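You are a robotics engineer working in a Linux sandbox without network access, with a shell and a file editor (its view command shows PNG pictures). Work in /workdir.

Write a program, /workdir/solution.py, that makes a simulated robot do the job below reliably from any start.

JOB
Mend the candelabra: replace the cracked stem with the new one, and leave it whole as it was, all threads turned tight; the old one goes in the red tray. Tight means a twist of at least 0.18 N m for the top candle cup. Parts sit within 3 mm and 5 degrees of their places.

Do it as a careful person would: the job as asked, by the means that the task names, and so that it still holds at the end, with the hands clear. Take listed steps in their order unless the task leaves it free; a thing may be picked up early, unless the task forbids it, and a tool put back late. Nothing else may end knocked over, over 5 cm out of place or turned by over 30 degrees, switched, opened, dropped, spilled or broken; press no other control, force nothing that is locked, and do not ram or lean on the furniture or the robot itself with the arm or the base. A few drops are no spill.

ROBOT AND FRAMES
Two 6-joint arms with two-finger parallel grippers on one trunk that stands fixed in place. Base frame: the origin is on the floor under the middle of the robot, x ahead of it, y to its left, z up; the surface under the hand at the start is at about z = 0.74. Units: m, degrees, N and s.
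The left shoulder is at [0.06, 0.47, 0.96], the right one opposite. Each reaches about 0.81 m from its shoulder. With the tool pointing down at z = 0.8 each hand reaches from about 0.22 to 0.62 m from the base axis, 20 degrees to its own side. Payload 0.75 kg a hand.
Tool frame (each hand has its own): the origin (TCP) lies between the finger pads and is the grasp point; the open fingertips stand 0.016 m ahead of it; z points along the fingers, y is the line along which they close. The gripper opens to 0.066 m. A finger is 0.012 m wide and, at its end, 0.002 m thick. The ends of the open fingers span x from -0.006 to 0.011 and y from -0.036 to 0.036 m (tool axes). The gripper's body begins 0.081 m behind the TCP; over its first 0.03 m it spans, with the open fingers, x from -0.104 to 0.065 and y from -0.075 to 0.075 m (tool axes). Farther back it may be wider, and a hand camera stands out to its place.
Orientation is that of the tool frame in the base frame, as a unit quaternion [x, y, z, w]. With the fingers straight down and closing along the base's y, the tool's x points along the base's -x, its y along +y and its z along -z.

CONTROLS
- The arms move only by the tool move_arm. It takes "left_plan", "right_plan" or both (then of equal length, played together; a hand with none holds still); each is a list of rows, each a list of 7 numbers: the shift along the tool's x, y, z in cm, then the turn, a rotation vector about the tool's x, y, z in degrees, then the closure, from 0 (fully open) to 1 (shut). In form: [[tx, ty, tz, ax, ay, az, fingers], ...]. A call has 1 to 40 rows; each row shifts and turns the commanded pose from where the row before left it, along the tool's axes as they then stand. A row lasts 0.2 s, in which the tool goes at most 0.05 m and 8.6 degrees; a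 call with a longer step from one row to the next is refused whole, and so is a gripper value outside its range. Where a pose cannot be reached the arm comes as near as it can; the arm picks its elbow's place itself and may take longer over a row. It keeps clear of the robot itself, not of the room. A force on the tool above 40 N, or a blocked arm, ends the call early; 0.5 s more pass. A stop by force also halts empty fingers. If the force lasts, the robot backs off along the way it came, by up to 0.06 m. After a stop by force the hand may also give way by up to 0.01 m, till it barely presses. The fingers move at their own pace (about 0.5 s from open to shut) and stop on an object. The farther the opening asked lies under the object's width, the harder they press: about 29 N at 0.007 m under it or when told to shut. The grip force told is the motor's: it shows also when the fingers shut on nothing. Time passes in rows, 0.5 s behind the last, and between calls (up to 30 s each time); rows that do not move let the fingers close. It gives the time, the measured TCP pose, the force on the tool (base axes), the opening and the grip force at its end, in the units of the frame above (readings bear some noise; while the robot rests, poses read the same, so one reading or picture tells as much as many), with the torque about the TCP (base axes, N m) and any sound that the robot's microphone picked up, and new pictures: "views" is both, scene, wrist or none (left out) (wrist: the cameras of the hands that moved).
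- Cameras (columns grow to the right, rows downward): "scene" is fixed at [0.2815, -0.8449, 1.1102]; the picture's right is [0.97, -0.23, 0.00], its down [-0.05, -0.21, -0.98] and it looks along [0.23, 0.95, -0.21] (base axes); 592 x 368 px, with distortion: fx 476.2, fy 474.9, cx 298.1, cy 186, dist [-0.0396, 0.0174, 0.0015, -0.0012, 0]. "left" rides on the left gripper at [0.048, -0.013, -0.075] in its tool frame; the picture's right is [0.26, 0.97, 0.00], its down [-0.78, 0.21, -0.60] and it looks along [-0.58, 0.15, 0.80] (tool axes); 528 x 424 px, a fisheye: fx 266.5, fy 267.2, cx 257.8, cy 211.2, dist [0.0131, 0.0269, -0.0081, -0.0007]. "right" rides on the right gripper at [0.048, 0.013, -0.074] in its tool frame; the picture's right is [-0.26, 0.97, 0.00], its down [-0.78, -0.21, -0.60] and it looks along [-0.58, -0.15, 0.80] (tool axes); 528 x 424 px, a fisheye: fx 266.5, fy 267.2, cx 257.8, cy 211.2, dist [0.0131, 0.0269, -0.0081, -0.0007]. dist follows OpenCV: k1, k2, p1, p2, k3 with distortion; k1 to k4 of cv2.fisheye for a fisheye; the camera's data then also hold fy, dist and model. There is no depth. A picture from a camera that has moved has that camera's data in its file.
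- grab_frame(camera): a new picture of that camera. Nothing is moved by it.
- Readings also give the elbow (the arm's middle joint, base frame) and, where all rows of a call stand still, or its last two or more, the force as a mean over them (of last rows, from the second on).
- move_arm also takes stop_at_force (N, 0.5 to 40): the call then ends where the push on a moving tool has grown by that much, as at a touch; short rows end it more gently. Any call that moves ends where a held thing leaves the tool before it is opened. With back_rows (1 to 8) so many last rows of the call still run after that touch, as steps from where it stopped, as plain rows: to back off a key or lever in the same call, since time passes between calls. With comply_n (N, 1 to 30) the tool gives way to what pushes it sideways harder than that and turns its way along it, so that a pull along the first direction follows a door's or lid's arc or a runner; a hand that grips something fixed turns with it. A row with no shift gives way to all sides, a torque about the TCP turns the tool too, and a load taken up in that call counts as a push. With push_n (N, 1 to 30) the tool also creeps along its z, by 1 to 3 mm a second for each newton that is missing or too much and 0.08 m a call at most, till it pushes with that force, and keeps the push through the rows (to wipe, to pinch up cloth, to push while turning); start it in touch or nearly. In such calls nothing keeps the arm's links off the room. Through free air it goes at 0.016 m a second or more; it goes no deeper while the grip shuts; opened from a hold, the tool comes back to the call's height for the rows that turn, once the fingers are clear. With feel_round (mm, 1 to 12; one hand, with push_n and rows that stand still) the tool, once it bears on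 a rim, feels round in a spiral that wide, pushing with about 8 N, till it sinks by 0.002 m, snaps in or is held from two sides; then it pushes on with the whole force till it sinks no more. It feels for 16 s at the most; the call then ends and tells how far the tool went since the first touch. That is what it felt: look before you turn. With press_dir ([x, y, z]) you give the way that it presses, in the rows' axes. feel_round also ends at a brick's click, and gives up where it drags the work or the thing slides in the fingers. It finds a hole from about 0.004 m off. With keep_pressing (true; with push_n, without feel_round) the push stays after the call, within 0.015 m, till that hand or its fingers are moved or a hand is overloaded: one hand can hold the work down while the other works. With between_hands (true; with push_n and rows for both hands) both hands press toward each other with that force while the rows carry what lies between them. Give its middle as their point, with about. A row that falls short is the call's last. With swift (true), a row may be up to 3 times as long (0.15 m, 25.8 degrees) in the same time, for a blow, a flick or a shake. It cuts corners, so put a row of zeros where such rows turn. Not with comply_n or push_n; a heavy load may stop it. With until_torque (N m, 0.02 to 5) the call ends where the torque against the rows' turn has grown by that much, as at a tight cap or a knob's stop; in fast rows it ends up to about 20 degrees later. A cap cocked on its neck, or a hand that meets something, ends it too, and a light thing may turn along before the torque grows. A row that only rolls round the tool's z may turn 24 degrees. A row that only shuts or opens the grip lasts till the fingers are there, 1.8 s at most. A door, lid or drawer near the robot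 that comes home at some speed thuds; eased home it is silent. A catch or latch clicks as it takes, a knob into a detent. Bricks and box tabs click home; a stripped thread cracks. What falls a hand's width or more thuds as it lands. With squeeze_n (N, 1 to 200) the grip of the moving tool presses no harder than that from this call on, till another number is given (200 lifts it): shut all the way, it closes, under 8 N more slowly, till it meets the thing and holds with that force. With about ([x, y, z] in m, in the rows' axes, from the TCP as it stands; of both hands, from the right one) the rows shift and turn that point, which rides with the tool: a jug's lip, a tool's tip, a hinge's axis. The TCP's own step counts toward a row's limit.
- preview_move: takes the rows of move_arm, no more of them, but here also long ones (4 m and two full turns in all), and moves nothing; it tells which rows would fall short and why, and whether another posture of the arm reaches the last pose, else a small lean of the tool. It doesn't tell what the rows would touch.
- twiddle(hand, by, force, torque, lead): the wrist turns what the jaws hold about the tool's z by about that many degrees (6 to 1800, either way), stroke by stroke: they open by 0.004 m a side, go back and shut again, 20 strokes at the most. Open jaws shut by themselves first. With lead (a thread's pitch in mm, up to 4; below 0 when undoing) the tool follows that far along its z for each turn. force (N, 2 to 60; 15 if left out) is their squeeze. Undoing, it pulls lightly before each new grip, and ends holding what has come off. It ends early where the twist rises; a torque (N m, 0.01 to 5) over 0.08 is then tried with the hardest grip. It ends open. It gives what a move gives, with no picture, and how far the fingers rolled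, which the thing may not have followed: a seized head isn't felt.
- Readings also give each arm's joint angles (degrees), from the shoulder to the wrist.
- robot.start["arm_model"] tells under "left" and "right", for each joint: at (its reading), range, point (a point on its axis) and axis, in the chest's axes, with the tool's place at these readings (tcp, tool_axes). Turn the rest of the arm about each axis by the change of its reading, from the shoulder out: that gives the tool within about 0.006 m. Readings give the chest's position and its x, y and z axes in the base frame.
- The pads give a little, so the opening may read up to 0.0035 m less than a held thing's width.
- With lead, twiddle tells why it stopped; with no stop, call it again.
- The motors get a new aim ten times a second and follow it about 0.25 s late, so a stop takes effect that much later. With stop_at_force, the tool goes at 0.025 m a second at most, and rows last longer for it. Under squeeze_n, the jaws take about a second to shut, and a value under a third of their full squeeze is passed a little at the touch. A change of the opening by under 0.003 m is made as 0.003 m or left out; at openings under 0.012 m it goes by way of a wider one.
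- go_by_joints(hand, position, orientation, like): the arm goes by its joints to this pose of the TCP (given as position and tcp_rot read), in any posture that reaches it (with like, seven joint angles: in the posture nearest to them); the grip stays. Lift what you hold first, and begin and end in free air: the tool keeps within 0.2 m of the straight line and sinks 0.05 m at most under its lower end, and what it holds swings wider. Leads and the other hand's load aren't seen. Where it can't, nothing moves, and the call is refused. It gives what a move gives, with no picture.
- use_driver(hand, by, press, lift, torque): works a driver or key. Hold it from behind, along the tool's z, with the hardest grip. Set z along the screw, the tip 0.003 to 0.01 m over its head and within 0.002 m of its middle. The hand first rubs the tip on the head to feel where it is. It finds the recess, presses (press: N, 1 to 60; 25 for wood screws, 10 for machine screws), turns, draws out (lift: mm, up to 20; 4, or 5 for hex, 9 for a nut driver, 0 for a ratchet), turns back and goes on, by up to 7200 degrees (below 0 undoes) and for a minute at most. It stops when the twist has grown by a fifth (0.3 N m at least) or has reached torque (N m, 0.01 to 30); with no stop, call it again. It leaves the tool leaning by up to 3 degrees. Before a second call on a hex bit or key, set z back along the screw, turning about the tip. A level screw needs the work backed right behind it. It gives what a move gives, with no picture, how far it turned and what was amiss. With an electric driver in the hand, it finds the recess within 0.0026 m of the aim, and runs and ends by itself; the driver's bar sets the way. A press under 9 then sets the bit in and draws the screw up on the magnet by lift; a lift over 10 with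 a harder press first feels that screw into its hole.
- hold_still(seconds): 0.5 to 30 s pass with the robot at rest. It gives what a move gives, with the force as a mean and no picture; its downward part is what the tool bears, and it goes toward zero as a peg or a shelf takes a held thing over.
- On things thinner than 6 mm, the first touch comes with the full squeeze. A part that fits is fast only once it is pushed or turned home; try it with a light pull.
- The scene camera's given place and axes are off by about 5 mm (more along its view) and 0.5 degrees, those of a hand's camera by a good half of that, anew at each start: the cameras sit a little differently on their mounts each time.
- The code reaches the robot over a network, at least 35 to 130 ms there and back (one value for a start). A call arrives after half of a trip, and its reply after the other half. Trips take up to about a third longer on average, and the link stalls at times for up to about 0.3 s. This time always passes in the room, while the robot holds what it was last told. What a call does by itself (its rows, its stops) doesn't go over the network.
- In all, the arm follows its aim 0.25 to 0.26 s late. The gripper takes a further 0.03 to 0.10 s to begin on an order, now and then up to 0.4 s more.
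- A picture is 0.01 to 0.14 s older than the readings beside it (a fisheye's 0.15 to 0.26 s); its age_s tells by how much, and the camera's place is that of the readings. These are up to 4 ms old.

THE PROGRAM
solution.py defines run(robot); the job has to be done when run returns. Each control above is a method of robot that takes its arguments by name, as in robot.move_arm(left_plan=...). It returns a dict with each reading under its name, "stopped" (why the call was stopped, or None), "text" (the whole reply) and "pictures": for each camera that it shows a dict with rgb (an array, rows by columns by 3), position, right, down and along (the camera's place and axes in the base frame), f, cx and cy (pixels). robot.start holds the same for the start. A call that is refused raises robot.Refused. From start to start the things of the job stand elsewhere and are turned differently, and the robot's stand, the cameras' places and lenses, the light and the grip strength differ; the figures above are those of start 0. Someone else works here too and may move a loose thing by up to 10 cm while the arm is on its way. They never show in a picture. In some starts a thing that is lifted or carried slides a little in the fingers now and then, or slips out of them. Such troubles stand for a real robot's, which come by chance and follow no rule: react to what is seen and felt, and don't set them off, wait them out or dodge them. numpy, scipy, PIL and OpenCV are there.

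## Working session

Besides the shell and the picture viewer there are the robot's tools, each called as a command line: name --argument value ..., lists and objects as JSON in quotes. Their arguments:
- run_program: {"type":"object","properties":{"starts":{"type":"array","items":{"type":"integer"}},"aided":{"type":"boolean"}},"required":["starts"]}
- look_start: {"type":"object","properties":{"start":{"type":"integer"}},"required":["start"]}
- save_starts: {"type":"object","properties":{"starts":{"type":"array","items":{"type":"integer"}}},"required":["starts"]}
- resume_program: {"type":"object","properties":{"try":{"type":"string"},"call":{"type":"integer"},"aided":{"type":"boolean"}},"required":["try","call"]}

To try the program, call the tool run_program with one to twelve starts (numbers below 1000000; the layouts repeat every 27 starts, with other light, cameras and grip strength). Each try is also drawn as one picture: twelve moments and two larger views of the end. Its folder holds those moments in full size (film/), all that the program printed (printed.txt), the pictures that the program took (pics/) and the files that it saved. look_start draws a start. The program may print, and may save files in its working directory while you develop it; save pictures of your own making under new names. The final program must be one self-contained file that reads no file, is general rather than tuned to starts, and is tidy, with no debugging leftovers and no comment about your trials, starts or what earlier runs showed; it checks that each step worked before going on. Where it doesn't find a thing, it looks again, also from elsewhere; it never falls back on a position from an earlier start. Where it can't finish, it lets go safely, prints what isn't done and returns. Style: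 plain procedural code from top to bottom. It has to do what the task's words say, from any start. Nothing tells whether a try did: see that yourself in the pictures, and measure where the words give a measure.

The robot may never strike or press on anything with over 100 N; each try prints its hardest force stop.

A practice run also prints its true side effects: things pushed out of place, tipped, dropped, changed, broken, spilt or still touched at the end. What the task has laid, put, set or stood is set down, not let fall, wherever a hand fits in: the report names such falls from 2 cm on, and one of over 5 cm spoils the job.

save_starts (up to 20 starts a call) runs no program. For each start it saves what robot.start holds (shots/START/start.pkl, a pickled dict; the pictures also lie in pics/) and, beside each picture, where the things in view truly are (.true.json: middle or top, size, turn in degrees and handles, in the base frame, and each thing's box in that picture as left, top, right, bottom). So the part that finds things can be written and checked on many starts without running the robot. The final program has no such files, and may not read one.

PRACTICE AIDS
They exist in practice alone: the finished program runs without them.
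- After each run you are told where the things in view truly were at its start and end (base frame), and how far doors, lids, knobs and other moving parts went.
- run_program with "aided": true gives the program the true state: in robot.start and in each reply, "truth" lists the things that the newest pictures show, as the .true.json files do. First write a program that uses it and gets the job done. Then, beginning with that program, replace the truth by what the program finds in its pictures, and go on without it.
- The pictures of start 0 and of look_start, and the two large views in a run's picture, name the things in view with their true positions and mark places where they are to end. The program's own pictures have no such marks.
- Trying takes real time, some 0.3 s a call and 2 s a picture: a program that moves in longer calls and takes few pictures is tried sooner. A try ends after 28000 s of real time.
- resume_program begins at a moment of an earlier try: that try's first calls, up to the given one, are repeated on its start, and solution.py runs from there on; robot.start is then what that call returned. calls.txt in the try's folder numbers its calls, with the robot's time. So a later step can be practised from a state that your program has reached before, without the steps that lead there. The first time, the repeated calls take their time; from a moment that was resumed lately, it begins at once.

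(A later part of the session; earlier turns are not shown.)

```bash
cd /workdir && cat src/d_handle.py src/e_job.py
```

```text
# ---------------------------------------------------------------- picking up and setting down

TRAVEL_HEIGHT = 1.0
STAND_OFF = 60 * MM
OFF_ROD = ROD_HEIGHT + 15 * MM


def tool_axes(arm):
    return chain(arm, arm.posture)[1]


def rise(arm, height=TRAVEL_HEIGHT):
    if arm.pos[2] < height - 10 * MM:
        glide(arm, *pose_for(arm, at_height(arm.pos, height), tool_axes(arm)))


def travel(arm, pos, rot):
    """Go up, over everything on the table, and down to a pose."""
    if norm((pos - arm.pos) * FLAT) > 30 * MM:
        rise(arm)
        glide(arm, *pose_for(arm, at_height(pos, max(pos[2], TRAVEL_HEIGHT)), rot))
        if pos[2] > TRAVEL_HEIGHT - 12 * MM:
            return
    glide(arm, pos, rot, step=0.02)


def sight(job, view, part, span, twist):
    """Locate a part that stands on the table or sits on the rod, and note where it is."""
    pos, rots = part.pos, [part.rot @ turn for turn in turns(part, twist)]
    if part.mounted:
        pos = job.foot + part.seat * UP
    if part.mounted and part is job.cup:  # the pan under it has the clearer outline
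        if not sight(job, view, job.pan, span, 15 * DEG):
            return False
        pos, span = job.pan.pos + (part.seat - job.pan.seat + 4 * MM) * UP, 3 * MM
    fit = locate(view, part.shape, pos, rots, span, 6 * MM, 1 * DEG, surroundings(job, part))
    if fit.score < GOOD_FIT:
        return False
    part.pos = fit.pos
    if part.period:
        part.rot = rot_z(bearing(fit.rot[:, 0]))
    if part.mounted and part is not job.cup:
        job.foot = at_height(part.pos, np.clip(part.pos[2] - part.seat, TABLE - 4 * MM, TABLE + 4 * MM))
    return True


def grip_pose(arm, part, pitch, back=0.0):
    """The TCP pose for gripping a part where it is, or some way back along the fingers."""
    askew = bearing(part.pos - arm.shoulder) - bearing(part.rot[:, 0])
    roll = wrapped(askew, np.pi) if part.shape is ARMS else np.clip(wrapped(askew), -2.7, 2.7) * part.astray
    place = part.pos + part.height * UP
    return pose_for(arm, place, facing(arm, place, pitch, roll), part.pad + back * UP)


def reach_for(job, arm, part, pitch):
    """Bring the open fingers round a part."""
    if part.mounted:
        part.pos = job.foot + part.seat * UP
    arm.closure = 0.0
    travel(arm, *grip_pose(arm, part, pitch, STAND_OFF))
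    if not sight(job, look(arm), part, 14 * MM, 45 * DEG):
        raise Setback("the %s is not where it was" % part.name)
    glide(arm, *grip_pose(arm, part, pitch, 0.6 * STAND_OFF), step=0.01)
    glide(arm, *grip_pose(arm, part, pitch, 1 * MM), step=0.008)
    centre_on(job, arm, part, 1.5 * MM)


def centre_on(job, arm, part, height_within):
    if not sight(job, look(arm), part, 7 * MM, 5 * DEG):
        raise Setback("the %s is not between the fingers" % part.name)
    settle(arm, part.pos + part.height * UP - arm.rot @ part.pad, 1.2 * MM, height_within, tries=3)


def close_on(arm, part, squeeze=200):
    if part.faced is None:
        part.faced = bearing(part.rot[:, 0])
    set_gap(arm, 0, squeeze)
    if abs(arm.gap - part.width) > 5 * MM:
        raise Setback("the fingers did not close on the %s" % part.name)
    arm.held = part
    part.hold = Record(pos=(part.pos - arm.pos) @ arm.rot * (1, 0, 1), rot=arm.rot.T @ part.rot)


def held_pose(arm):
    return arm.pos + arm.rot @ arm.held.hold.pos, arm.rot @ arm.held.hold.rot


def check_hold(job, arm, view):
    """Measure how the held part sits in the fingers, even if it has slid or tilted. Returns whether it was made out."""
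    part, (pos, rot), others = arm.held, held_pose(arm), surroundings(job, arm.held)
    fit = locate(view, part.shape, pos, [rot @ turn for turn in turns(part, 10 * DEG)], 6 * MM, 6 * MM, 2 * DEG, others)
    if fit.support < 0.7:
        pad = arm.pos + arm.rot @ part.pad
        tilts = [turned(angle * DEG * arm.rot[:, 1]) for angle in range(-30, 31, 6)]
        fits = [locate(view, part.shape, pad + tilt @ (pos - pad), [tilt @ rot], 12 * MM, 12 * MM, 3 * DEG, others) for tilt in tilts]
        fit = max([fit] + [other for other in fits if other.score > fit.score + 0.08], key=lambda trial: trial.score)
    if fit.score >= GOOD_FIT:
        part.hold = Record(pos=(fit.pos - view.tcp) @ view.tool, rot=view.tool.T @ fit.rot)
    return fit.score >= GOOD_FIT


def carry_pose(arm, pos):
    """The TCP pose that has the held part upright at pos."""
    hold = arm.held.hold
    return pose_for(arm, pos, facing(arm, pos, np.arctan2(-hold.rot[2, 2], -hold.rot[0, 2])), hold.pos)


def open_on(arm):
    """Open the fingers round the held part, and note where it is left."""
    part, (pos, rot) = arm.held, held_pose(arm)
    part.pos, part.rot = part.pos if part.mounted else at_height(pos, TABLE), rot_z(bearing(rot[:, 0]))
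    arm.held = None
    set_gap(arm, part.width + 16 * MM)


def let_go(arm):
    open_on(arm)
    glide(arm, *pose_for(arm, arm.pos - 45 * MM * arm.rot[:, 2], tool_axes(arm)), step=0.012)


def lift(arm, height):
    """Raise the held part slowly until its bottom is at a height above the table."""
    arm.held.mounted = False
    glide(arm, *pose_for(arm, at_height(held_pose(arm)[0], TABLE + height), tool_axes(arm), arm.held.hold.pos), step=0.006)


def take(job, arm, part, pitch):
    reach_for(job, arm, part, pitch)
    close_on(arm, part)
    lift(arm, OFF_ROD if part.mounted else 30 * MM)


def set_down(job, arm, place):
    """Stand the held part at a place."""
    travel(arm, *carry_pose(arm, place + 70 * MM * UP))
    check_hold(job, arm, look(arm))
    lower_to(arm, place, 0.015)
    let_go(arm)


def lower_to(arm, place, step):
    glide(arm, *carry_pose(arm, place + 10 * MM * UP), step=step)
    glide(arm, *carry_pose(arm, place - 2 * MM * UP), step=0.003, learn=False)


def swivel(arm, angle, sink=0.0):
    """Turn the held part about its own upright axis."""
    middle, path = held_pose(arm)[0], [posture_now(arm)]
    for share in np.linspace(0, 1, int(abs(angle) / (6 * DEG)) + 2)[1:]:
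        turn = rot_z(share * angle)
        path.append(joints_near(arm, middle + turn @ (arm.pos - middle) - share * sink * UP, turn @ arm.rot, path[-1]))
    follow(arm, path, learn=False)


def turn_on_rod(job, part, direction):
    """With the open fingers round a part, turn it on the rod until it faces in a direction."""
    close_on(job.left, part)
    swivel(job.left, wrapped(direction - bearing(part.rot[:, 0]), part.period))
    open_on(job.left)


# ---------------------------------------------------------------- putting a part on the rod

def rod_tip(job, view, blockers):
    """Where a view shows the tip of the rod."""
    fit = locate(view, stack(job), job.foot, span=14 * MM, rise=6 * MM, lean=1 * DEG, blockers=blockers)
    if fit.score < GOOD_FIT:
        raise Setback("the candelabra is not where it was")
    return fit.pos + ROD_HEIGHT * fit.rot[:, 2]


def watch(job):
    """Bring the right hand's camera level with the tip of the rod."""
    arm = job.right
    way = (job.foot - arm.shoulder) * FLAT
    go_to_lookout(arm, min(norm(way) - 0.135, 0.75), bearing(way) / DEG, 0.935, 25)


def watched_offset(job):
    """From the held part's hole to the rod's tip, as the right camera sees it; and the direction across its view."""
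    left, view = job.left, look(job.right)
    fingers, (pos, rot) = fingers_at(left.pos, left.rot, left.gap), held_pose(left)
    tip = rod_tip(job, view, fingers + placed(left.held.shape, pos, rot))
    shift = tip - job.foot - ROD_HEIGHT * UP
    fit = locate(view, left.held.shape, pos + shift, [rot], 8 * MM, 6 * MM, 1 * DEG, placed(fingers, shift))
    return tip - fit.pos, unit(np.cross(UP, tip - view.pos))


def onto_rod(job, depth):
    """Bring the hole of the held part over the tip of the rod and at least depth far down on it."""
    arm = job.left
    hover = 13 * MM if arm.held.shape is STEM else 40 * MM
    travel(arm, *carry_pose(arm, job.foot + (ROD_HEIGHT + hover) * UP))
    view = look(arm)
    if not check_hold(job, arm, view):
        raise Setback("the %s does not sit right in the fingers" % arm.held.name)
    tip = rod_tip(job, view, placed(arm.held.shape, *held_pose(arm)))
    own_across = unit(np.cross(UP, tip - view.pos))
    job.foot = tip - ROD_HEIGHT * UP
    watch(job)
    glide(arm, *carry_pose(arm, tip + 8 * MM * UP), step=0.01)
    for attempt in range(6):
        (offset, across), hole = watched_offset(job), held_pose(arm)[0]
        if attempt and offset[2] > depth:
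            job.foot = tip - ROD_HEIGHT * UP
            return stand_back(job.right)
        tip = hole + np.linalg.solve([own_across, across, UP], [own_across @ (tip - hole), across @ offset, offset[2]])
        if attempt:
            nudge(arm, 5 * MM * UP)
        settle(arm, tip + 3 * MM * UP - arm.rot @ arm.held.hold.pos, 0.6 * MM)
        nudge(arm, tip - (depth + 3.5 * MM) * UP - held_pose(arm)[0], learn=False)
    raise Setback("the %s does not go on the rod" % arm.held.name)


def slide_on(job):
    """Thread the held part on the rod and leave it on its seat."""
    arm, part = job.left, job.left.held
    onto_rod(job, 3 * MM)
    part.pos = seat = job.foot + part.seat * UP
    lower_to(arm, seat, 0.006)
    part.mounted = True
    let_go(arm)
    if not sight(job, look(arm), part, 12 * MM, 10 * DEG) or abs(part.pos[2] - seat[2]) > 8 * MM:
        raise Setback("the %s is not on its seat" % part.name)


# ---------------------------------------------------------------- the thread

STROKE = 315 * DEG
LIGHT_SQUEEZE = 7
PRESS = 13
# Twists in N m as the wrist reads them; about a quarter of that is its own friction.
SNUG, FIRM, TIGHT = 0.13, 0.27, 0.34


def roll_to(arm, angle, **options):
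    """Turn the wrist alone."""
    turn = np.eye(6)[5] * (angle - arm.posture[5])
    count = int(abs(turn[5]) / (23 * DEG)) + 1
    arm.posture = arm.posture + turn
    return send(arm, [arm.aim + turn * (k + 1) / count for k in range(count)], **options)


def grip_cup(job, roll, squeeze=200):
    roll_to(job.left, roll)
    centre_on(job, job.left, job.cup, 3.5 * MM)
    close_on(job.left, job.cup, squeeze)


def stroke(job, way, **options):
    """Turn the cup through one stroke of the wrist, with so light a grip that the candelabra is not rocked."""
    grip_cup(job, -way * STROKE / 2, LIGHT_SQUEEZE)
    return roll_to(job.left, way * STROKE / 2, **options)


def wrench(job, way, enough):
    """Turn the cup a little with the hardest grip, pressing the foot on the table. Returns the twists on the way."""
    arm = job.left
    grip_cup(job, -way * 28 * DEG)
    pressing = np.outer([0.4, 0.8, 1], give(arm, -PRESS))
    send(arm, arm.aim + pressing)
    twists = [0.0]
    for angle in range(-24, 33, 4):
        roll_to(arm, way * angle * DEG)
        twists.append(-way * arm.torque @ arm.rot[:, 2])
        if np.mean(twists[-2:]) > enough:
            break
    roll_to(arm, arm.posture[5] - way * twists[-1] / STIFFNESS[5])
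    send(arm, arm.aim - pressing)
    open_on(arm)
    return np.convolve(twists, [0.5, 0.5], "valid")


def comes_up(arm):
    """Try with a light pull whether the held cup is off its thread."""
    start, height = posture_now(arm), arm.pos[2]
    path = np.linspace(start, start + give(arm, 7), 4)
    follow(arm, path, learn=False)
    if arm.pos[2] > height + 2.5 * MM:
        return True
    follow(arm, path[::-1], learn=False)
    return False


def loosen(job, cup):
    """Undo the cup as far as its thread surely still holds it."""
    reach_for(job, job.left, cup, PLUMB)
    if not job.strokes and not any(wrench(job, -1, np.inf)[-1] < SNUG for _ in range(3)):
        raise Setback("the candle cup does not come loose")
    while job.strokes < 6:
        job.strokes += 1
        stroke(job, -1)
        open_on(job.left)
    roll_to(job.left, 0)


def unscrew(job):
    """Turn the loosened cup until it comes off, and lift it."""
    arm = job.left
    reach_for(job, arm, job.cup, PLUMB)
    for _ in range(5):
        stroke(job, -1)
        set_gap(arm, 0)
        if comes_up(arm):
            lift(arm, OFF_ROD + 10 * MM)
            return roll_to(arm, 0)
        open_on(arm)
    raise Setback("the candle cup does not come off")


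def start_thread(job):
    """Put the held cup on the rod and turn it until the thread has taken it."""
    arm = job.left
    for _ in range(3):
        onto_rod(job, 1.2 * MM)
        swivel(arm, -55 * DEG, 1 * MM)
        if not comes_up(arm):
            job.cup.mounted = True
            return let_go(arm)
    raise Setback("the thread does not take the candle cup")


def screw_home(job):
    """Run the cup down its thread and turn it tight."""
    arm, cup = job.left, job.cup
    reach_for(job, arm, cup, PLUMB)
    twist = 0.0
    for count in range(1, 15):
        if twist < SNUG:
            seated = stroke(job, 1, until_torque=0.07)
            open_on(arm)
            if not seated and count < 8:
                continue
        before, twist = twist, wrench(job, 1, TIGHT).max()
        if twist > TIGHT or min(before, twist) > FIRM:
            print("The candle cup is tight: the wrist read %.2f N m." % twist)
            return
    raise Setback("the candle cup does not get tight")


# ---------------------------------------------------------------- the job

def clear_the_way(job):
    """Move each part that stands awkwardly to a better place."""
    for part in loose_parts(job):
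        if part.astray:
            if part.shape is not ARMS:
                part.rot = rot_z(bearing(part.pos - job.foot))  # turns the slim side of the hand toward the rod
            take(job, job.left, part, PLUMB)
            set_down(job, job.left, part.place)
            plan_places(job)


def prepare(job, part):
    survey(job)
    plan_places(job)


def put_aside(job, part):
    arm = job.left
    take_stock(job)
    if not part.mounted:
        return
    if part is job.branches:
        reach_for(job, arm, part, PLUMB)
        turn_on_rod(job, part, bearing(job.foot - arm.shoulder))
    if part is job.cup:
        unscrew(job)
    else:
        take(job, arm, part, part.pitch)
    set_down(job, arm, part.place)


def to_relay(job, stem):
    """Stand a stem where both hands can take it from the side."""
    stem.place = job.relay
    if not at_relay(job, stem):
        take(job, job.left, stem, stem.pitch if stem.mounted else STEEP)
        set_down(job, job.left, stem.place)


def discard(job, stem):
    arm = job.right
    take_stock(job)
    if job.parts[0] is not stem:
        return
    clear_the_way(job)
    if stem.mounted or norm((stem.pos - arm.shoulder) * FLAT) > 0.6:
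        to_relay(job, stem)
    stand_back(job.left)
    take(job, arm, stem, SLANTED if at_relay(job, stem) else STEEP)
    floor = job.tray.pos + 4 * MM * UP
    travel(arm, *carry_pose(arm, floor + 70 * MM * UP))
    if out_of_place(job, overview(job), job.tray):
        raise Setback("the tray is not where it was")
    set_down(job, arm, floor)
    if not stem_in_tray(job, [look(job.left)]):
        raise Setback("the %s is not in the tray" % stem.name)
    job.parts = job.parts[1:]
    stand_back(arm)


def turn_back(job, part):
    """Turn a part that is not round back to how it faced at first."""
    def askew():
        return abs(wrapped(part.faced - bearing(part.rot[:, 0]), part.period)) > 2 * DEG
    if askew():
        reach_for(job, job.left, part, PLUMB)
    for _ in range(3):
        if askew():
            turn_on_rod(job, part, part.faced)
            centre_on(job, job.left, part, 3 * MM)


def mount(job, part):
    if part is job.new:
        take_stock(job)
    if not part.mounted:
        clear_the_way(job)
        if part is job.new:
            to_relay(job, part)
        take(job, job.left, part, part.pitch)
        if part is job.cup:
            start_thread(job)
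        else:
            slide_on(job)
    if part.period:
        turn_back(job, part)


def tighten(job, cup):
    mount(job, cup)
    screw_home(job)


def inspect(job, part):
    """Look with the right hand's camera whether every part is on its seat."""
    views = [overview(job)] + close_ups(job.right, job.foot)
    stand_back(job.right)
    if not any(stem_in_tray(job, [view]) for view in views):
        raise Setback("the %s is not seen in the tray" % job.old.name)
    whole = [locate(view, stack(job), job.foot, span=14 * MM, rise=6 * MM, lean=1 * DEG) for view in views]
    for part in job.parts:
        scores = [locate(view, part.shape, fit.pos + part.seat * fit.rot[:, 2], [fit.rot @ part.rot], 2 * MM, 2 * MM,
                         blockers=placed(stack(job, part), fit.pos, fit.rot)).score for view, fit in zip(views, whole)]
        if max(scores) < GOOD_FIT:
            raise GiveUp("the %s is not seen on its seat" % part.name)


def free_hands(job):
    """Put down what is held, open the fingers and take both hands away."""
    for arm in sorted((job.right, job.left), key=lambda arm: bool(arm.held)):
        if arm.held and not arm.held.mounted:
            lift(arm, OFF_ROD)
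            set_down(job, arm, arm.held.place)
        arm.held = None
        set_gap(arm, OPENING)
        stand_back(arm)


def persist(job, step, part):
    """Do a step; after a setback, free the hands, find out how things stand, and try again."""
    for attempt in range(5):
        try:
            if attempt:
                free_hands(job)
            if attempt and job.relay is not None:
                take_stock(job, part)
            return step(job, part)
        except Setback as setback:
            print("Setback: %s." % setback)
    raise GiveUp("there were too many setbacks")


def run(robot):
    job = new_job(robot)
    above_stem = [job.collar, job.branches, job.ball, job.pan, job.cup]
    steps = [("find the %s", prepare, job.new), ("loosen the %s", loosen, job.cup)]
    steps += [("take off the %s", put_aside, part) for part in reversed(above_stem)]
    steps += [("put the %s in the tray", discard, job.old)]
    steps += [("put on the %s", mount, part) for part in [job.new] + above_stem]
    steps += [("tighten the %s", tighten, job.cup), ("check all parts up to the %s", inspect, job.cup)]
    try:
        while steps:
            persist(job, *steps[0][1:])
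            steps.pop(0)
        print("The candelabra is mended.")
    except (GiveUp, robot.Refused) as trouble:
        print("Stopped: %s. Not done: %s." % (trouble, ", ".join(words % part.name for words, _, part in steps)))
        for _ in range(3):
            try:
                return free_hands(job)
            except (GiveUp, Setback, robot.Refused) as trouble:
                print("While letting go: %s." % trouble)
```

```bash
cd /workdir && cat dev/wrap.py dev/build.sh dev/s.sh dev/o.sh dev/ctx.py dev/ed.py; ls; ls runs 2>/dev/null | tail; ls tries 2>/dev/null | tail
```

```text
# ======== dev wrapper: logging and replay
import sys as _sys, pickle as _pk, time as _time, traceback as _tb
class _Stop(BaseException): pass
class _Robot:
    def __init__(self, robot, replay=None, upto=0):
        self._r = robot; self.log = []; self.n = 0; self.truth = {}; self.upto = upto
        self.old = _pk.load(open('/workdir/runs/%s/log.pkl' % replay, 'rb')) if replay else None
        self.start = self.old[0][2] if replay else _pk.load(open('/workdir/runs/%s/log.pkl' % SNAP[0], 'rb'))[0][2] if SNAP else dict(robot.start)
        self.log.append(('start', {}, self.start)); self.last = self.start
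        self.Refused = robot.Refused if robot else type('Refused', (Exception,), {})
    def __getattr__(self, name):
        def call(**kw):
            if self.n < self.upto and self.n + 1 < len(self.old):
                nm, k, r = self.old[self.n + 1]
                if nm != name or [a for a in k if 'plan' in a] != [a for a in kw if 'plan' in a] or k.get('camera') != kw.get('camera'):
                    print('REPLAY MISMATCH at', self.n + 1, nm, name); raise _Stop()
            elif self._r is None: raise _Stop()
            else: r = dict(getattr(self._r, name)(**kw))
            self.n += 1; self.log.append((name, kw, r))
            if 'time_s' in r: self.last = r
            if r.get('truth') and name == 'grab_frame':
                ch = []
                for t in r['truth']:
                    o = self.truth.get(t['name']); self.truth[t['name']] = t
                    if o and 'centre' in t and 'yaw' in t and (o['centre'], o['yaw'], o.get('tilt')) != (t['centre'], t['yaw'], t.get('tilt')): ch.append('%s %d %d %d y%d t%d' % (t['name'].replace('new stem', 'new').split()[-1], *np.round(np.array(t['centre'])*1000), t['yaw'], t.get('tilt') or 0))
                if ch: say('TRUTH', '; '.join(ch))
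            extra = [l for l in r['text'].split('\n') if 'out of reach' in l or not l.startswith(('left', 'right', 'time_s', 'chest', 'taken'))]
            if r.get('stopped') or extra: say('!!', r.get('stopped'), extra)
            return r
        return call
def say(*a):
    print('[%d %.0fs]' % (_R.n, _R.last['time_s']), *a)
def mm(v): return (np.asarray(v)*1000).round(1)
def dg(v): return (np.asarray(v)/DEG).round(2)
def _hook(name, fn):
    if name not in globals(): return
    orig = globals()[name]
    def f(*a, **k):
        r = orig(*a, **k); fn(r, *a, **k); return r
    globals()[name] = f
_FITS = []
def _on_refine(r, v, shape, pos, rot, slack, blockers=(), **k):
    _FITS.append((_R.n, [(v.picture['rgb'], outline(v, placed(shape, r.pos, r.rot), blockers).pixels)]))
    say('  fit#%d' % (len(_FITS)-1), v.arm.name[0], '%s%d' % (shape[0].colour, len(shape)), mm(r.pos), 'tilt', dg(r.rot[:2, 2]).round(1), 'yaw %.0f sc %.2f sup %.2f n %d' % (bearing(r.rot[:, 0])/DEG, r.score, r.support, r.count))
_hook('refine', _on_refine)
_hook('follow', lambda r, arm, path, *a, **k: say('    mv', arm.name[0], len(path)-1, mm(arm.pos), 'err', mm(arm.pos-chain(arm, path[-1])[0]), 'q', dg(arm.q[3:]).round(0), 'F', arm.force.round(1), 'gap', mm(arm.gap)))
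_hook('set_gap', lambda r, arm, gap, *a, **k: say('    gap', arm.name[0], mm(gap), '->', mm(arm.gap), mm(arm.pos)))
_hook('calibrate_joints', lambda r, arms, views, *a: say('calib', r, [dg(a.offset) for a in arms]))
def _on_send(r, arm, aims, **k):
    e = _R.log[-1][2]
    if 'aim' in e: arm.aim = e['aim']
    else: e['aim'] = arm.aim.copy()
_hook('send', _on_send)
_hook('roll_to', lambda r, arm, *a, **k: say('    roll', dg(arm.q[5]), 'lag', dg(arm.aim[5]-arm.q[5]), mm(arm.pos), 'F', arm.force.round(1), 'Tr %.2f' % -(arm.torque @ arm.rot[:, 2]), 'gap', mm(arm.gap)))
_hook('watched_offset', lambda r, job: say('OFFSET', job.left.held.name, mm(r[0]), 'across %.1f' % mm(r[0] @ r[1]), 'own', mm(job.foot + ROD_HEIGHT * UP - held_pose(job.left)[0])))
_hook('comes_up', lambda r, arm: say('COMES', r))
_hook('wrench', lambda r, *a: say('WRENCH', r.round(2)))
_hook('out_of_place', lambda r, j, v, t: r and say('MISSING', t.name))
_hook('plan_places', lambda r, job: say('PLAN foot', mm(job.foot)[:2], 'relay', mm(job.relay)[:2], [(p.name[:4], int(p.astray), mm(p.place)[:2].astype(int).tolist()) for p in job.parts if hasattr(p, 'place')]))
_hook('best_place', lambda r, job, m: say('  margin %d' % mm(np.min(m, axis=0).max())))
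_hook('check_hold', lambda r, job, arm, v: say('  HOLD', mm(arm.held.hold.pos), 'pitch %.1f side %.1f' % (np.arctan2(-arm.held.hold.rot[2, 2], -arm.held.hold.rot[0, 2])/DEG, arm.held.hold.rot[1, 2]/DEG)))
_SNAPS = {}; _K = [0]; _persist = persist; _BASE = [0]
def persist(job, step, *a):
    k = _K[0]; _K[0] += 1
    if SNAP and k < SNAP[1]: return
    if SNAP and k == SNAP[1]:
        _BASE[0], old = _pk.load(open('/workdir/runs/%s/snaps.pkl' % SNAP[0], 'rb'))[k]; old = _pk.loads(old)
        for name, v in vars(old).items():
            if name in ('left', 'right'): v.robot = _R; vars(getattr(job, name)).update(vars(v))
            elif hasattr(v, 'mounted'): vars(getattr(job, name)).update({x: y for x, y in vars(v).items() if x in ('pos', 'rot', 'mounted', 'place', 'astray') or not hasattr(getattr(job, name), x)})
            elif name != 'parts': setattr(job, {'yaw': 'spread'}.get(name, name), v)
        job.parts = job.parts[-len(old.parts):]
    job.left.robot = job.right.robot = None; _SNAPS[k] = (_BASE[0] + _R.n, _pk.dumps(job)); job.left.robot = job.right.robot = _R
    say('STEP', k, 'call', _SNAPS[k][0], step.__name__, [getattr(x, 'name', '') for x in a])
    if k == UNTIL: raise _Stop()
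    return _persist(job, step, *a)
_run = run
def run(robot, replay=()):
    global _R
    np.set_printoptions(suppress=True, precision=3, linewidth=220)
    _R = _Robot(robot, *replay); t0 = _time.time(); out = _sys.stdout
    if robot: _sys.stdout = open('out.txt', 'w', buffering=1)
    try: _run(_R)
    except _Stop: pass
    except Exception: out.write(_tb.format_exc()[-500:])
    finally:
        _sys.stdout = out
        if robot:
            _pk.dump(_R.log, open('log.pkl', 'wb')); _pk.dump(_SNAPS, open('snaps.pkl', 'wb')); open('snap.txt', 'w').write(' '.join(map(str, SNAP)))
            idx = {id(p['rgb']): (i, c) for i, e in enumerate(_R.log) for c, p in e[2].get('pictures', {}).items()}
            _pk.dump([(n, [(idx.get(id(im), im), px) for im, px in vs]) for n, vs in _FITS], open('fits.pkl', 'wb'))
            print(''.join([l for l in open('out.txt') if not l.startswith('[')][-3:])[-400:], 'real %.0f s cpu %.0f' % (_time.time()-t0, _time.process_time()))
#!/bin/bash
# usage: [X=extra.py] [UNTIL=step] build.sh [snap_run step]   (prints the call number to resume from)
cd /workdir
cat src/*.py $X > solution.py
if [ -n "$1" ]; then R=$(basename runs/$1*); echo "SNAP = ('$R', $2)" >> solution.py; python3 -c "import pickle;print('$R', pickle.load(open('runs/$R/snaps.pkl','rb'))[$2][0])"; else echo "SNAP = ()" >> solution.py; fi
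echo "UNTIL = ${UNTIL:-None}" >> solution.py
cat dev/wrap.py >> solution.py
python3 -m py_compile solution.py
#!/bin/bash
# s.sh run : compact summary
/workdir/dev/o.sh $1 ${2:-0} 9999 'OFFSET|STEP|!!|Setb|COMES|WRENCH|MISSING|TRUTH foot|Stopp' | sed -E 's/; .*//; s/ call [0-9]+//; s/ own .*//; s/OFFSET [a-z ]*/O/; s/ [0-9]+s\]/]/; s/TRUTH //; s/ 833 / /; s/stopped in row [0-9]+ \(left hand\)://' | awk '/STEP/{printf "\n"} {printf "%s ", $0}'; echo
#!/bin/bash
# o.sh run from [to] [grep]
awk -v a=$2 -v b=${3:-99999} '{n=substr($1,2)+0} /^\[/{ok=(n>=a && n<=b)} ok' /workdir/runs/$1*/out.txt | sed 's/  */ /g; s/\[ /[/g' | grep -E "${4:-.}" | cut -c1-${W:-200}
# load(run): replays the survey of a run offline; returns job, L and view(i) for the picture of call i
import sys, glob, pickle, io, contextlib, os
sys.path.insert(0,'/workdir/dev')
for f in sorted(glob.glob('/workdir/src/*.py')): exec(compile(open(f).read(), f, 'exec'))
from fits import draw, sheet
np.set_printoptions(suppress=True, precision=2, linewidth=200)
def say(*a): print(*a)
def mm(v): return (np.asarray(v)*1000).round(1)
def dg(v): return (np.asarray(v)/DEG).round(2)
def load(run):
    d=glob.glob('/workdir/runs/%s*'%run)[0]; L=pickle.load(open(d+'/log.pkl','rb'))
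    class R:
        start=L[0][2]; n=0
        def __getattr__(s,name):
            def call(**k): s.n+=1; assert L[s.n][0]==name; return L[s.n][2]
            return call
    S=pickle.load(open(d+'/snaps.pkl','rb')) if os.path.exists(d+'/snaps.pkl') else {}
    S.pop(0,None)
    if os.path.exists(d+'/job.pkl') or S:
        job=new_job(R()); c=pickle.load(open(d+'/job.pkl','rb')) if os.path.exists(d+'/job.pkl') else pickle.loads(S[min(S)][1])
        for k in ('left','right','foot','tray','room','headroom'): setattr(job,k,getattr(c,k))
        job.branches.rot=c.branches.rot; job.new.pos=c.new.pos
    else:
        job=new_job(R()); survey(job); job.left.robot=job.right.robot=None; pickle.dump(job,open(d+'/job.pkl','wb'))
    def view(i):
        cam=L[i][1]['camera']; arm=getattr(job,cam)
        for a in (job.left,job.right): take_readings(a,[e[2] for e in L[:i] if a.name+'_plan' in e[1] or e[0]=='start'][-1])
        return as_view(arm,L[i][2]['pictures'][cam])
    return job,L,view
def truth(L,i,name):
    for e in L[i::-1]:
        for t in e[2].get('truth') or []:
            if name in t['name']: return t
def show(v,shape,pos,rot=UPRIGHT,label='',blockers=(),half=None): return draw(v.picture['rgb'],outline(v,placed(shape,pos,rot),blockers).pixels,label,half)
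def ff(f): return '%s tilt %s yaw %.1f sc %.2f sup %.2f n %d'%(mm(f.pos),dg(f.rot[:2,2]).round(1),bearing(f.rot[:,0])/DEG,f.score,f.support,f.count)

import re
def logged(run,tag):
    out=[]
    for l in open(glob.glob('/workdir/runs/%s*/out.txt'%run)[0]):
        m=re.match(r'\[(\d+) .*fit#\d+ \w (\w+) \[([^]]*)\].*yaw (\S+) sc (\S+)',l)
        if m and m[2]==tag: out.append((int(m[1]),np.array(m[3].split(),float)*MM,float(m[4])*DEG,float(m[5])))
    return out
def sub(p, a, b):
    s=open(p).read(); assert s.count(a)==1,(p,a,s.count(a)); open(p,'w').write(s.replace(a,b))
def between(p, a, b, new):
    s=open(p).read(); i=s.index(a); j=s.index(b,i) if b else len(s); open(p,'w').write(s[:i]+new+s[j:])
A,B,C,D,J=['/workdir/src/%s.py'%n for n in ('a_arm','b_vision','c_survey','d_handle','e_job')]
__pycache__
dev
pics
runs
shots
solution.py
src
start0
020_start29
021_start29
022_start29
023_start71
024_start98
025_start98
026_start98
027_start125
028_start57
028_start68
```

```bash
cd /workdir && dev/s.sh 028_start57 | cut -c1-900; dev/o.sh 028_start57 56 100 | cut -c1-170
```

```text
[0] STEP 0 prepare ['new stem'] 
[25] STEP 1 loosen ['candle cup'] [57] WRENCH [0.07 0.1 0.08 0.11 0.1 0.07 0.09 0.1 0.11 0.11 0.1 0.08 0.06 0.05 0.06] [67] foot 463 58 y-28 t0 [83] foot 464 59 y-27 t0 [97] foot 471 54 y-10 t0 
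[102] STEP 2 put_aside ['candle cup'] [120] COMES False [123] foot 475 50 y-9 t0 [128] COMES True 
[138] STEP 3 put_aside ['drip pan'] 
[160] STEP 4 put_aside ['ball'] 
[180] STEP 5 put_aside ['arm piece'] 
[212] STEP 6 put_aside ['collar'] 
[232] STEP 7 discard ['cracked stem'] Setback: the cracked stem is not in the tray. 
[298] STEP 8 mount ['new stem'] [335] O[-1.7 -1. -6.7] across 0.6 [342] O[-0.4 -2.2 7.9] across -1.1 
[349] STEP 9 mount ['collar'] [351] !! None ["left hand out of reach, approached as far as the arm can: row 2 (row 2: the arm can't take that pose from this posture [366] O[-1.1 1.6 -8.4] across 1.9 [373] O[2.3 1.3 6.2] across -0.9 
[380] STEP 10 mount ['arm piece'] [399] O[-1.4 0.2 -5.8] across 1.2 [406] O[-1.9 2.2 -1.9] across 2.9 [414] O[-0.4 -0.6 6.6] across -0.1 
[436] STEP 11 mount ['ball'] [454] O[-5. -0.3 -4.8] across 3.5 [461] O[1.3 1. 9.3] across -0.3 
[468] STEP 12 mount ['drip pan'] [487] O[-1. -0.4 -6.2] across 0.5 [492] O[-7.1 -8.3 8.6] across -0.2 
[499] STEP 13 mount ['candle cup'] [515] O[-1.6 -0.3 -2.1] across 1.0 [522] O[1. -0.5 2.1] across -1.0 [527] COMES False 
[529] STEP 14 tighten ['candle cup'] [531] foot 480 50 y-9 t0 [582] !!  the torque grew by the amount asked [585] foot 481 49 y-11 t0 [602] WRENCH [0.02 0.11 0.15 0.16 0.13 0.13 0.19 0.22 0.26 0.3 0.35] 
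[602] STEP 15 inspect ['candle cup'] [605] foot 477 48 y-17 t0 Setback: the cracked stem is not seen in the tray. [631] !! None ["left hand out of reach, approached as far as the arm can: row 5 (row 5: the arm can't take that pose from this posture Setback: the cracked stem is not seen in the tray. Setback: the cracked stem is not seen in the tray. Setback: the cracked stem is not seen in the tray. Setback: the cracked stem is not seen in the tray. Stopped: there were too many setbacks. Not done: check all parts up to the candle cup. 
[57 89s] gap l 44.5 -> 44.8 [457.4 57.1 942.8]
[57 89s] WRENCH [0.07 0.1 0.08 0.11 0.1 0.07 0.09 0.1 0.11 0.11 0.1 0.08 0.06 0.05 0.06]
[58 91s] roll 159.36 lag 0.37 [458.5 57.4 941.2] F [-1.3 0.5 0.6] Tr 0.00 gap 44.8
[59 91s] TRUTH ball 462 57 887 y-28 t0; pan 462 57 909 y-28 t0; cup 462 57 933 y25 t0
[59 91s] fit#79 l brass1 [456.8 57. 903.3] tilt [-0.1 -0. ] yaw 2 sc 0.79 sup 0.78 n 73
[59 91s] fit#80 l brass3 [459.1 57.2 916.7] tilt [0.8 -0.1] yaw 58 sc 0.77 sup 0.84 n 179
[60 93s] mv l 1 [457.1 58.9 934.4] err [0.6 -0.3 -8.1] q [1. 85. 159.] F [5.8 -6.7 0.6] gap 44.8
[61 94s] mv l 1 [456.1 59.8 939.4] err [0.8 -0.8 -2.9] q [1. 84. 160.] F [3.8 -2.7 0.4] gap 44.8
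[62 96s] mv l 1 [455. 60.9 938.1] err [0.6 -0.8 -4. ] q [1. 84. 160.] F [5.3 -4.9 0.5] gap 44.8
[63 97s] gap l 0 -> 28.9 [452.7 59.8 939.4]
[64 101s] roll -154.6 lag -0.66 [456.6 61.2 942.7] F [4. -4.9 5.2] Tr -0.02 gap 28.5
[65 102s] gap l 44.5 -> 44.5 [456.6 61.3 942.5]
[66 105s] roll 159.31 lag 0.43 [456.1 61.3 944.2] F [-1.8 2.2 -1.3] Tr 0.01 gap 44.5
[67 105s] TRUTH foot 463 58 833 y-28 t0; collar 463 58 840 y-28 t0; piece 463 58 870 y-28 t0; ball 463 58 887 y-27 t0; pan 463 58 909 y-27 t0; cup 463 58 934 y-35 t0; ste
[67 105s] fit#81 l brass1 [459.3 57.7 905. ] tilt [-0.2 -0.1] yaw 1 sc 0.78 sup 0.81 n 87
[67 105s] fit#82 l brass3 [459.5 58. 918. ] tilt [0.7 0.1] yaw 14 sc 0.71 sup 0.75 n 176
[68 107s] mv l 1 [459.9 57.2 943.2] err [2.3 -2.5 -0.6] q [1. 85. 160.] F [2.9 -2.3 0. ] gap 44.5
[69 108s] mv l 1 [459.1 58.3 941.5] err [2.1 -1.9 -2.2] q [1. 85. 160.] F [5.7 -5.1 1.2] gap 44.5
[70 109s] mv l 1 [458.7 59. 941. ] err [1.8 -1.4 -2.7] q [1. 85. 160.] F [1. 0.6 -0.6] gap 44.5
[71 111s] gap l 0 -> 29.3 [457.7 58.7 943.1]
[72 115s] roll -154.61 lag -0.65 [457.9 58. 943.7] F [2.5 -1.9 0.6] Tr -0.04 gap 28.5
[73 116s] gap l 44.5 -> 44.5 [457.7 58.1 943.8]
[74 119s] roll 159.27 lag 0.46 [457.5 58.4 947.4] F [-2.9 3. -1.5] Tr -0.00 gap 44.5
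[75 119s] TRUTH piece 463 58 870 y-27 t0; cup 463 58 935 y-74 t0
[75 119s] fit#83 l brass1 [459.2 58. 904. ] tilt [0. -0.3] yaw 0 sc 0.78 sup 0.75 n 85
[75 119s] fit#84 l brass3 [457.4 59.2 915.6] tilt [-0.9 -1. ] yaw -31 sc 0.67 sup 0.62 n 150
[76 120s] mv l 1 [456.8 58.9 944.9] err [0.5 -1.2 3.4] q [1. 86. 159.] F [0.6 0.3 0.7] gap 44.5
[77 122s] mv l 1 [456.5 59. 939.9] err [-0.4 -0.3 -1.6] q [1. 85. 159.] F [5. -6.3 1.1] gap 44.5
[78 123s] mv l 1 [454.4 61.2 943.7] err [-1. -0.1 2.3] q [1. 85. 159.] F [-3. 3.1 -2.9] gap 44.5
[79 125s] gap l 0 -> 29.3 [453.4 60.8 944.4]
[80 128s] roll -154.7 lag -0.57 [457.2 59.8 945.4] F [1.7 -1.6 0.1] Tr -0.03 gap 28.5
[81 129s] gap l 44.5 -> 44.5 [456.4 60.5 945.4]
[82 133s] roll 159.64 lag 0.09 [455.9 60.6 948.9] F [-0.9 0.8 -0.4] Tr 0.03 gap 44.5
[83 133s] TRUTH foot 464 59 833 y-27 t0; collar 464 59 840 y-27 t0; piece 464 59 870 y-26 t0; ball 464 59 887 y-26 t0; pan 463 59 909 y-26 t0; cup 464 59 936 y-145 t0; st
[83 133s] fit#85 l brass1 [460. 58.6 904.6] tilt [-0.2 -0.5] yaw 3 sc 0.77 sup 0.78 n 87
[83 133s] fit#86 l brass3 [459.6 58.3 917.4] tilt [-2.1 0.8] yaw -77 sc 0.66 sup 0.61 n 168
[84 135s] mv l 1 [457.5 58.9 945.8] err [-0.9 -0.8 2.5] q [1. 86. 160.] F [1.4 -0.7 0.3] gap 44.5
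[85 136s] gap l 0 -> 28.9 [458.3 59.5 943.8]
[86 140s] roll -154.92 lag -0.34 [458.5 59.2 944.4] F [-1.2 1.5 -0.3] Tr -0.05 gap 28.5
[87 141s] gap l 44.5 -> 44.5 [458.3 58.7 946.6]
[88 144s] roll 159.37 lag 0.37 [458.5 58.4 949. ] F [-1.6 0.1 -0.1] Tr 0.02 gap 44.5
[89 144s] TRUTH cup 464 59 937 y175 t0
[89 144s] fit#87 l brass1 [460.5 58.7 905. ] tilt [0. -0.3] yaw 1 sc 0.81 sup 0.85 n 83
[89 144s] fit#88 l brass3 [459.8 58.3 918.7] tilt [-2. 0.5] yaw -122 sc 0.67 sup 0.65 n 163
[90 146s] mv l 1 [459.1 58.6 950.9] err [0.5 -0.7 6.3] q [1. 86. 159.] F [-0.6 0.5 -0.6] gap 44.5
[91 147s] mv l 1 [460. 58. 945.7] err [1.2 -0.4 1. ] q [1. 86. 160.] F [-2.9 4. -1.6] gap 44.5
[92 148s] mv l 1 [460.6 58. 944.7] err [0.8 -0.4 -0.1] q [1. 86. 160.] F [2.6 -2.3 1. ] gap 44.5
[93 150s] gap l 0 -> 28.9 [460.5 58.5 944. ]
[94 154s] roll -154.73 lag -0.53 [459.4 56.5 941.7] F [4.4 -5.5 0.2] Tr -0.03 gap 26.2
[95 154s] gap l 44.5 -> 44.1 [458.2 57.7 941.4]
[96 158s] roll 159.28 lag 0.46 [461.1 60.2 942.9] F [0.8 -0.8 -0.4] Tr 0.00 gap 44.1
[97 158s] TRUTH foot 471 54 833 y-10 t0; collar 471 53 840 y-10 t0; piece 471 53 870 y-10 t0; ball 471 53 887 y-10 t0; pan 471 53 909 y-10 t0; cup 471 54 938 y49 t0; stem
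[97 158s] fit#89 l brass1 [465.8 52.8 905. ] tilt [0.2 -0.4] yaw -11 sc 0.76 sup 0.85 n 91
[97 158s] fit#90 l brass3 [467.2 53.2 922.3] tilt [0.5 0.1] yaw -169 sc 0.69 sup 0.75 n 186
[98 160s] mv l 1 [465.4 54.7 950. ] err [0.3 0.1 1.8] q [1. 86. 160.] F [2.5 -2. 0.6] gap 44.1
[99 161s] gap l 0 -> 28.9 [465.4 54.8 950.1]
[100 165s] roll -154.71 lag -0.56 [465.6 55.2 947.5] F [6.5 -7.7 4.3] Tr -0.03 gap 28.9
```

```bash
cd /workdir && dev/o.sh 028_start57 254 298 | cut -c1-170; cat dev/fits.py
```

```text
[254 451s] mv l 6 [323.8 -7.2 1000.7] err [1. -0.5 0.7] q [3. -13. 0.] F [-0.1 0.2 -1.4] gap 66.1
[255 456s] mv l 14 [413.6 439.3 1043.3] err [-5. 0.7 3.3] q [2. 42. 1.] F [1.4 0.1 1.2] gap 66.1
[256 458s] mv r 7 [318.1 -78.5 1002. ] err [0.3 2.7 2. ] q [3. 22. 6.] F [1.3 0.8 -1.1] gap 66.1
[257 462s] mv r 10 [315.4 -83.8 818.9] err [-2.4 -2.6 -2.2] q [1. -12. 8.] F [-0.6 -0.7 -0.9] gap 66.1
[258 462s] TRUTH stem 348 -47 773 y-25 t0
[258 462s] fit#148 r blue1 [343.8 -46.5 739.6] tilt [0.2 -0.5] yaw -15 sc 0.79 sup 0.95 n 134
[259 464s] mv r 3 [329.5 -71.2 803. ] err [0.6 -2.4 -0.7] q [2. -14. 8.] F [-1. -1.3 -0.8] gap 66.1
[260 466s] mv r 5 [343.5 -48.5 779.9] err [0.9 -0.2 0.9] q [4. -13. 5.] F [1.1 1.2 -1.7] gap 66.1
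[261 466s] fit#149 r blue1 [343.2 -47.3 739.9] tilt [-0.6 -0.5] yaw -15 sc 0.65 sup 0.67 n 216
[262 467s] gap r 0 -> 50.2 [343. -48.3 780. ]
[263 470s] mv r 6 [343.5 -48. 810.3] err [0.5 0.4 0.1] q [3. -9. 6.] F [0.2 0. -1. ] gap 50.2
[264 473s] mv r 6 [341.8 -46.6 1000.7] err [-1.7 1.4 0.7] q [3. 24. 6.] F [-0.2 -0. -0.9] gap 50.2
[265 475s] mv r 4 [422.9 -157.6 997.1] err [1.7 2.3 -2.9] q [3. 23. 7.] F [-1.3 -0.7 -1.6] gap 50.2
[266 479s] mv r 8 [419.8 -162.3 852.6] err [-1.4 -2.4 -1.5] q [0. -5. 9.] F [0. 0.2 -2.4] gap 50.2
[267 481s] mv l 8 [260.8 289.9 1080.7] err [0.2 0.5 0.7] q [1. 81. 2.] F [0.8 -0.6 0.4] gap 66.1
[268 481s] TRUTH stem 425 -163 846 y-40 t0
[269 483s] mv r 1 [420. -162.7 850.4] err [-1.3 -2.8 -3.8] q [2. -5. 8.] F [0.5 0.2 -2.7] gap 50.2
[270 483s] TRUTH stem 425 -163 844 y-40 t1
[270 483s] fit#150 r blue1 [419.3 -162.8 810.3] tilt [-0. -0.] yaw -32 sc 0.76 sup 0.88 n 200
[270 483s] HOLD [28.3 0.3 28.4] pitch 46.0 side 0.0
[271 485s] mv r 4 [422.5 -158.7 794.8] err [-0.1 0.5 0.7] q [3. -13. 7.] F [-0.2 -0.6 -2.5] gap 50.2
[272 487s] mv r 5 [424.4 -157.8 783.7] err [1.8 1.4 1.6] q [3. -16. 6.] F [2.5 0.1 -2. ] gap 50.2
[273 488s] gap r 67.0 -> 66.1 [423.1 -156.6 783.9]
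[274 490s] mv r 4 [400.4 -176.2 820.5] err [1.2 1.1 4.5] q [3. -14. 7.] F [0. -0.4 0.6] gap 66.1
[275 490s] TRUTH stem 429 -158 776 y-40 t0
Setback: the cracked stem is not in the tray.
[276 491s] gap r 66.0 -> 66.1 [400.2 -175.9 820.5]
[277 494s] mv r 6 [398.8 -174.9 1005.9] err [-1.4 1. 5.9] q [1. 23. 9.] F [-0.7 -0.9 -0.6] gap 66.1
[278 496s] mv r 6 [412.5 -282.8 1060.1] err [-0.6 -0.6 0.1] q [3. 63. 7.] F [-1.8 -0.1 -1.2] gap 66.1
[279 497s] gap l 66.0 -> 66.1 [260.5 290.2 1080.1]
[280 500s] mv l 8 [417.1 440.5 1040.4] err [-1.5 1.9 0.4] q [1. 42. 3.] F [0. -0.1 -0.7] gap 66.1
[281 502s] mv l 8 [259. 290.8 1075.7] err [-1.7 1.5 -4.3] q [1. 82. 1.] F [-0.3 -0.4 -1.7] gap 66.1
[282 502s] fit#151 l blue1 [459. 222.4 732.2] tilt [-0. 0.] yaw 0 sc 0.79 sup 0.95 n 40
[282 502s] fit#152 l brass1 [616.9 244.8 736.9] tilt [0. -0.] yaw 25 sc 0.92 sup 1.00 n 20
[282 502s] fit#153 l brass17 [331.8 309.4 736.2] tilt [-0. -0.] yaw 149 sc 0.76 sup 0.87 n 161
[282 502s] fit#154 l white1 [402.8 360.3 738.4] tilt [0. -0.] yaw 27 sc 0.89 sup 0.93 n 30
[282 502s] fit#155 l brass1 [611.2 175.3 738.9] tilt [0. -0.] yaw 8 sc 0.95 sup 1.00 n 29
[282 502s] fit#156 l brass3 [290.6 233.4 739.4] tilt [0. -0.] yaw -102 sc 0.59 sup 0.67 n 41
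[283 505s] mv l 5 [230.8 151.3 1062.7] err [1.8 -0.8 2.7] q [1. 67. 2.] F [0.6 -0.2 0.2] gap 66.1
[285 507s] mv l 8 [433.7 330.9 1059.5] err [-2.2 -2.3 -0.5] q [1. 76. 2.] F [-2.2 -0.2 -2.3] gap 66.1
[287 510s] mv l 5 [418.1 439.1 1040.4] err [-0.6 0.5 0.4] q [2. 42. 1.] F [1. -0.1 1.1] gap 66.1
[289 512s] mv l 7 [312.1 241.4 1021.7] err [-0.6 -1.1 1.7] q [3. 29. 0.] F [0.7 -1.5 -1. ] gap 66.1
[291 515s] mv r 8 [237.1 -64.9 1058. ] err [-1.9 3.1 -2. ] q [3. 77. 7.] F [0.1 3.6 0.5] gap 66.1
[293 517s] mv r 8 [342.5 -106.9 1019.1] err [-0.7 0.6 -0.9] q [3. 27. 7.] F [0. 0. -1.] gap 66.1
[295 520s] mv r 6 [411.7 -282.8 1060.9] err [-1.5 -0.6 0.9] q [2. 62. 7.] F [-0.4 0.3 -2.3] gap 66.1
[296 520s] fit#157 r brass2 [470.1 51.5 737.7] tilt [0. -0.] yaw 1 sc 0.80 sup 0.85 n 106
[296 520s] fit#158 l brass2 [470.8 53.3 737.8] tilt [0. -0.1] yaw -1 sc 0.75 sup 0.79 n 96
[296 520s] fit#159 l brass2 [471. 52.4 737.8] tilt [-0. -0.] yaw -0 sc 0.81 sup 0.85 n 93
[296 520s] margin 16
[296 520s] PLAN foot [470.6 52.2] relay [340. -45.] [('new ', 0, [460, 223]), ('coll', 0, [616, 243]), ('arm ', 0, [332, 310]), ('ball', 0, [401, 360]), ('drip', 0, [611,
[297 523s] mv l 8 [259.5 289.2 1080.8] err [-1.1 -0.1 0.8] q [1. 82. 3.] F [-1.2 1.4 -2. ] gap 66.1
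[298 523s] fit#160 l blue1 [459.3 222.7 732.1] tilt [-0. 0.] yaw 1 sc 0.74 sup 0.86 n 40
[298 523s] fit#161 l brass17 [331.6 309.4 738.6] tilt [-0.1 -0. ] yaw 149 sc 0.75 sup 0.86 n 159
[298 523s] fit#162 l white1 [403.3 360.6 737.5] tilt [0. 0.] yaw 27 sc 0.91 sup 0.93 n 30
[298 523s] fit#163 l brass1 [610.9 175.7 739.2] tilt [0. -0.] yaw 8 sc 0.94 sup 1.00 n 29
[298 523s] fit#164 l brass3 [290.5 232.8 738.5] tilt [-0. 0.] yaw -102 sc 0.58 sup 0.69 n 40
[298 523s] STEP 8 call 298 mount ['new stem']
# usage: fits.py run cols scale idx...   (idx: fit number, or cN for the picture of call N)
import sys, pickle, numpy as np, cv2
def draw(im, px, label, half=None):
    im = np.clip(im, 0, 255).astype(np.uint8)
    if len(px): c = (px.min(0)+px.max(0))/2; r = half or np.ptp(px, axis=0).max()/2*1.15+15
    else: c = np.array([im.shape[1]/2, im.shape[0]/2]); r = half or im.shape[1]/2
    s = 290/r*(-1 if im.shape[1] == 528 else 1); M = np.array([[s, 0, 290-c[0]*s], [0, s, 290-c[1]*s]])
    out = cv2.warpAffine(im, M, (580, 580), flags=cv2.INTER_CUBIC)
    for p in px@M[:, :2].T+M[:, 2]: cv2.circle(out, (int(round(p[0])), int(round(p[1]))), 1, (0, 255, 0), -1)
    cv2.putText(out, label, (5, 24), 0, 0.8, (255, 255, 0), 2); return out
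def sheet(ims, cols, scale):
    while len(ims) % cols: ims.append(np.zeros_like(ims[0]))
    W = np.vstack([np.hstack(ims[i:i+cols]) for i in range(0, len(ims), cols)])
    cv2.imwrite('/workdir/dev/m.png', cv2.resize(W, None, fx=scale, fy=scale, interpolation=cv2.INTER_AREA)[..., ::-1])
if __name__ == '__main__':
    import glob
    d = glob.glob('/workdir/runs/%s*' % sys.argv[1])[0]; L = pickle.load(open(d+'/log.pkl', 'rb')); F = pickle.load(open(d+'/fits.pkl', 'rb')); ims = []
    for a in sys.argv[4:]:
        if a[0] in 'cz':
            for c, p in L[int(a[1:])][2]['pictures'].items(): ims.append(draw(p['rgb'], np.zeros((0, 2)), a, 110 if a[0] == 'z' else None))
        else:
            for im, px in F[int(a)][1]: ims.append(draw(L[im[0]][2]['pictures'][im[1]]['rgb'] if isinstance(im, tuple) else im, px, a))
    sheet(ims, int(sys.argv[2]), float(sys.argv[3]))
```

```bash
cd /workdir && python3 dev/fits.py 028_start57 3 0.7 c275 c292 c296 c294 c97 c89
```

```text
(no output)
```

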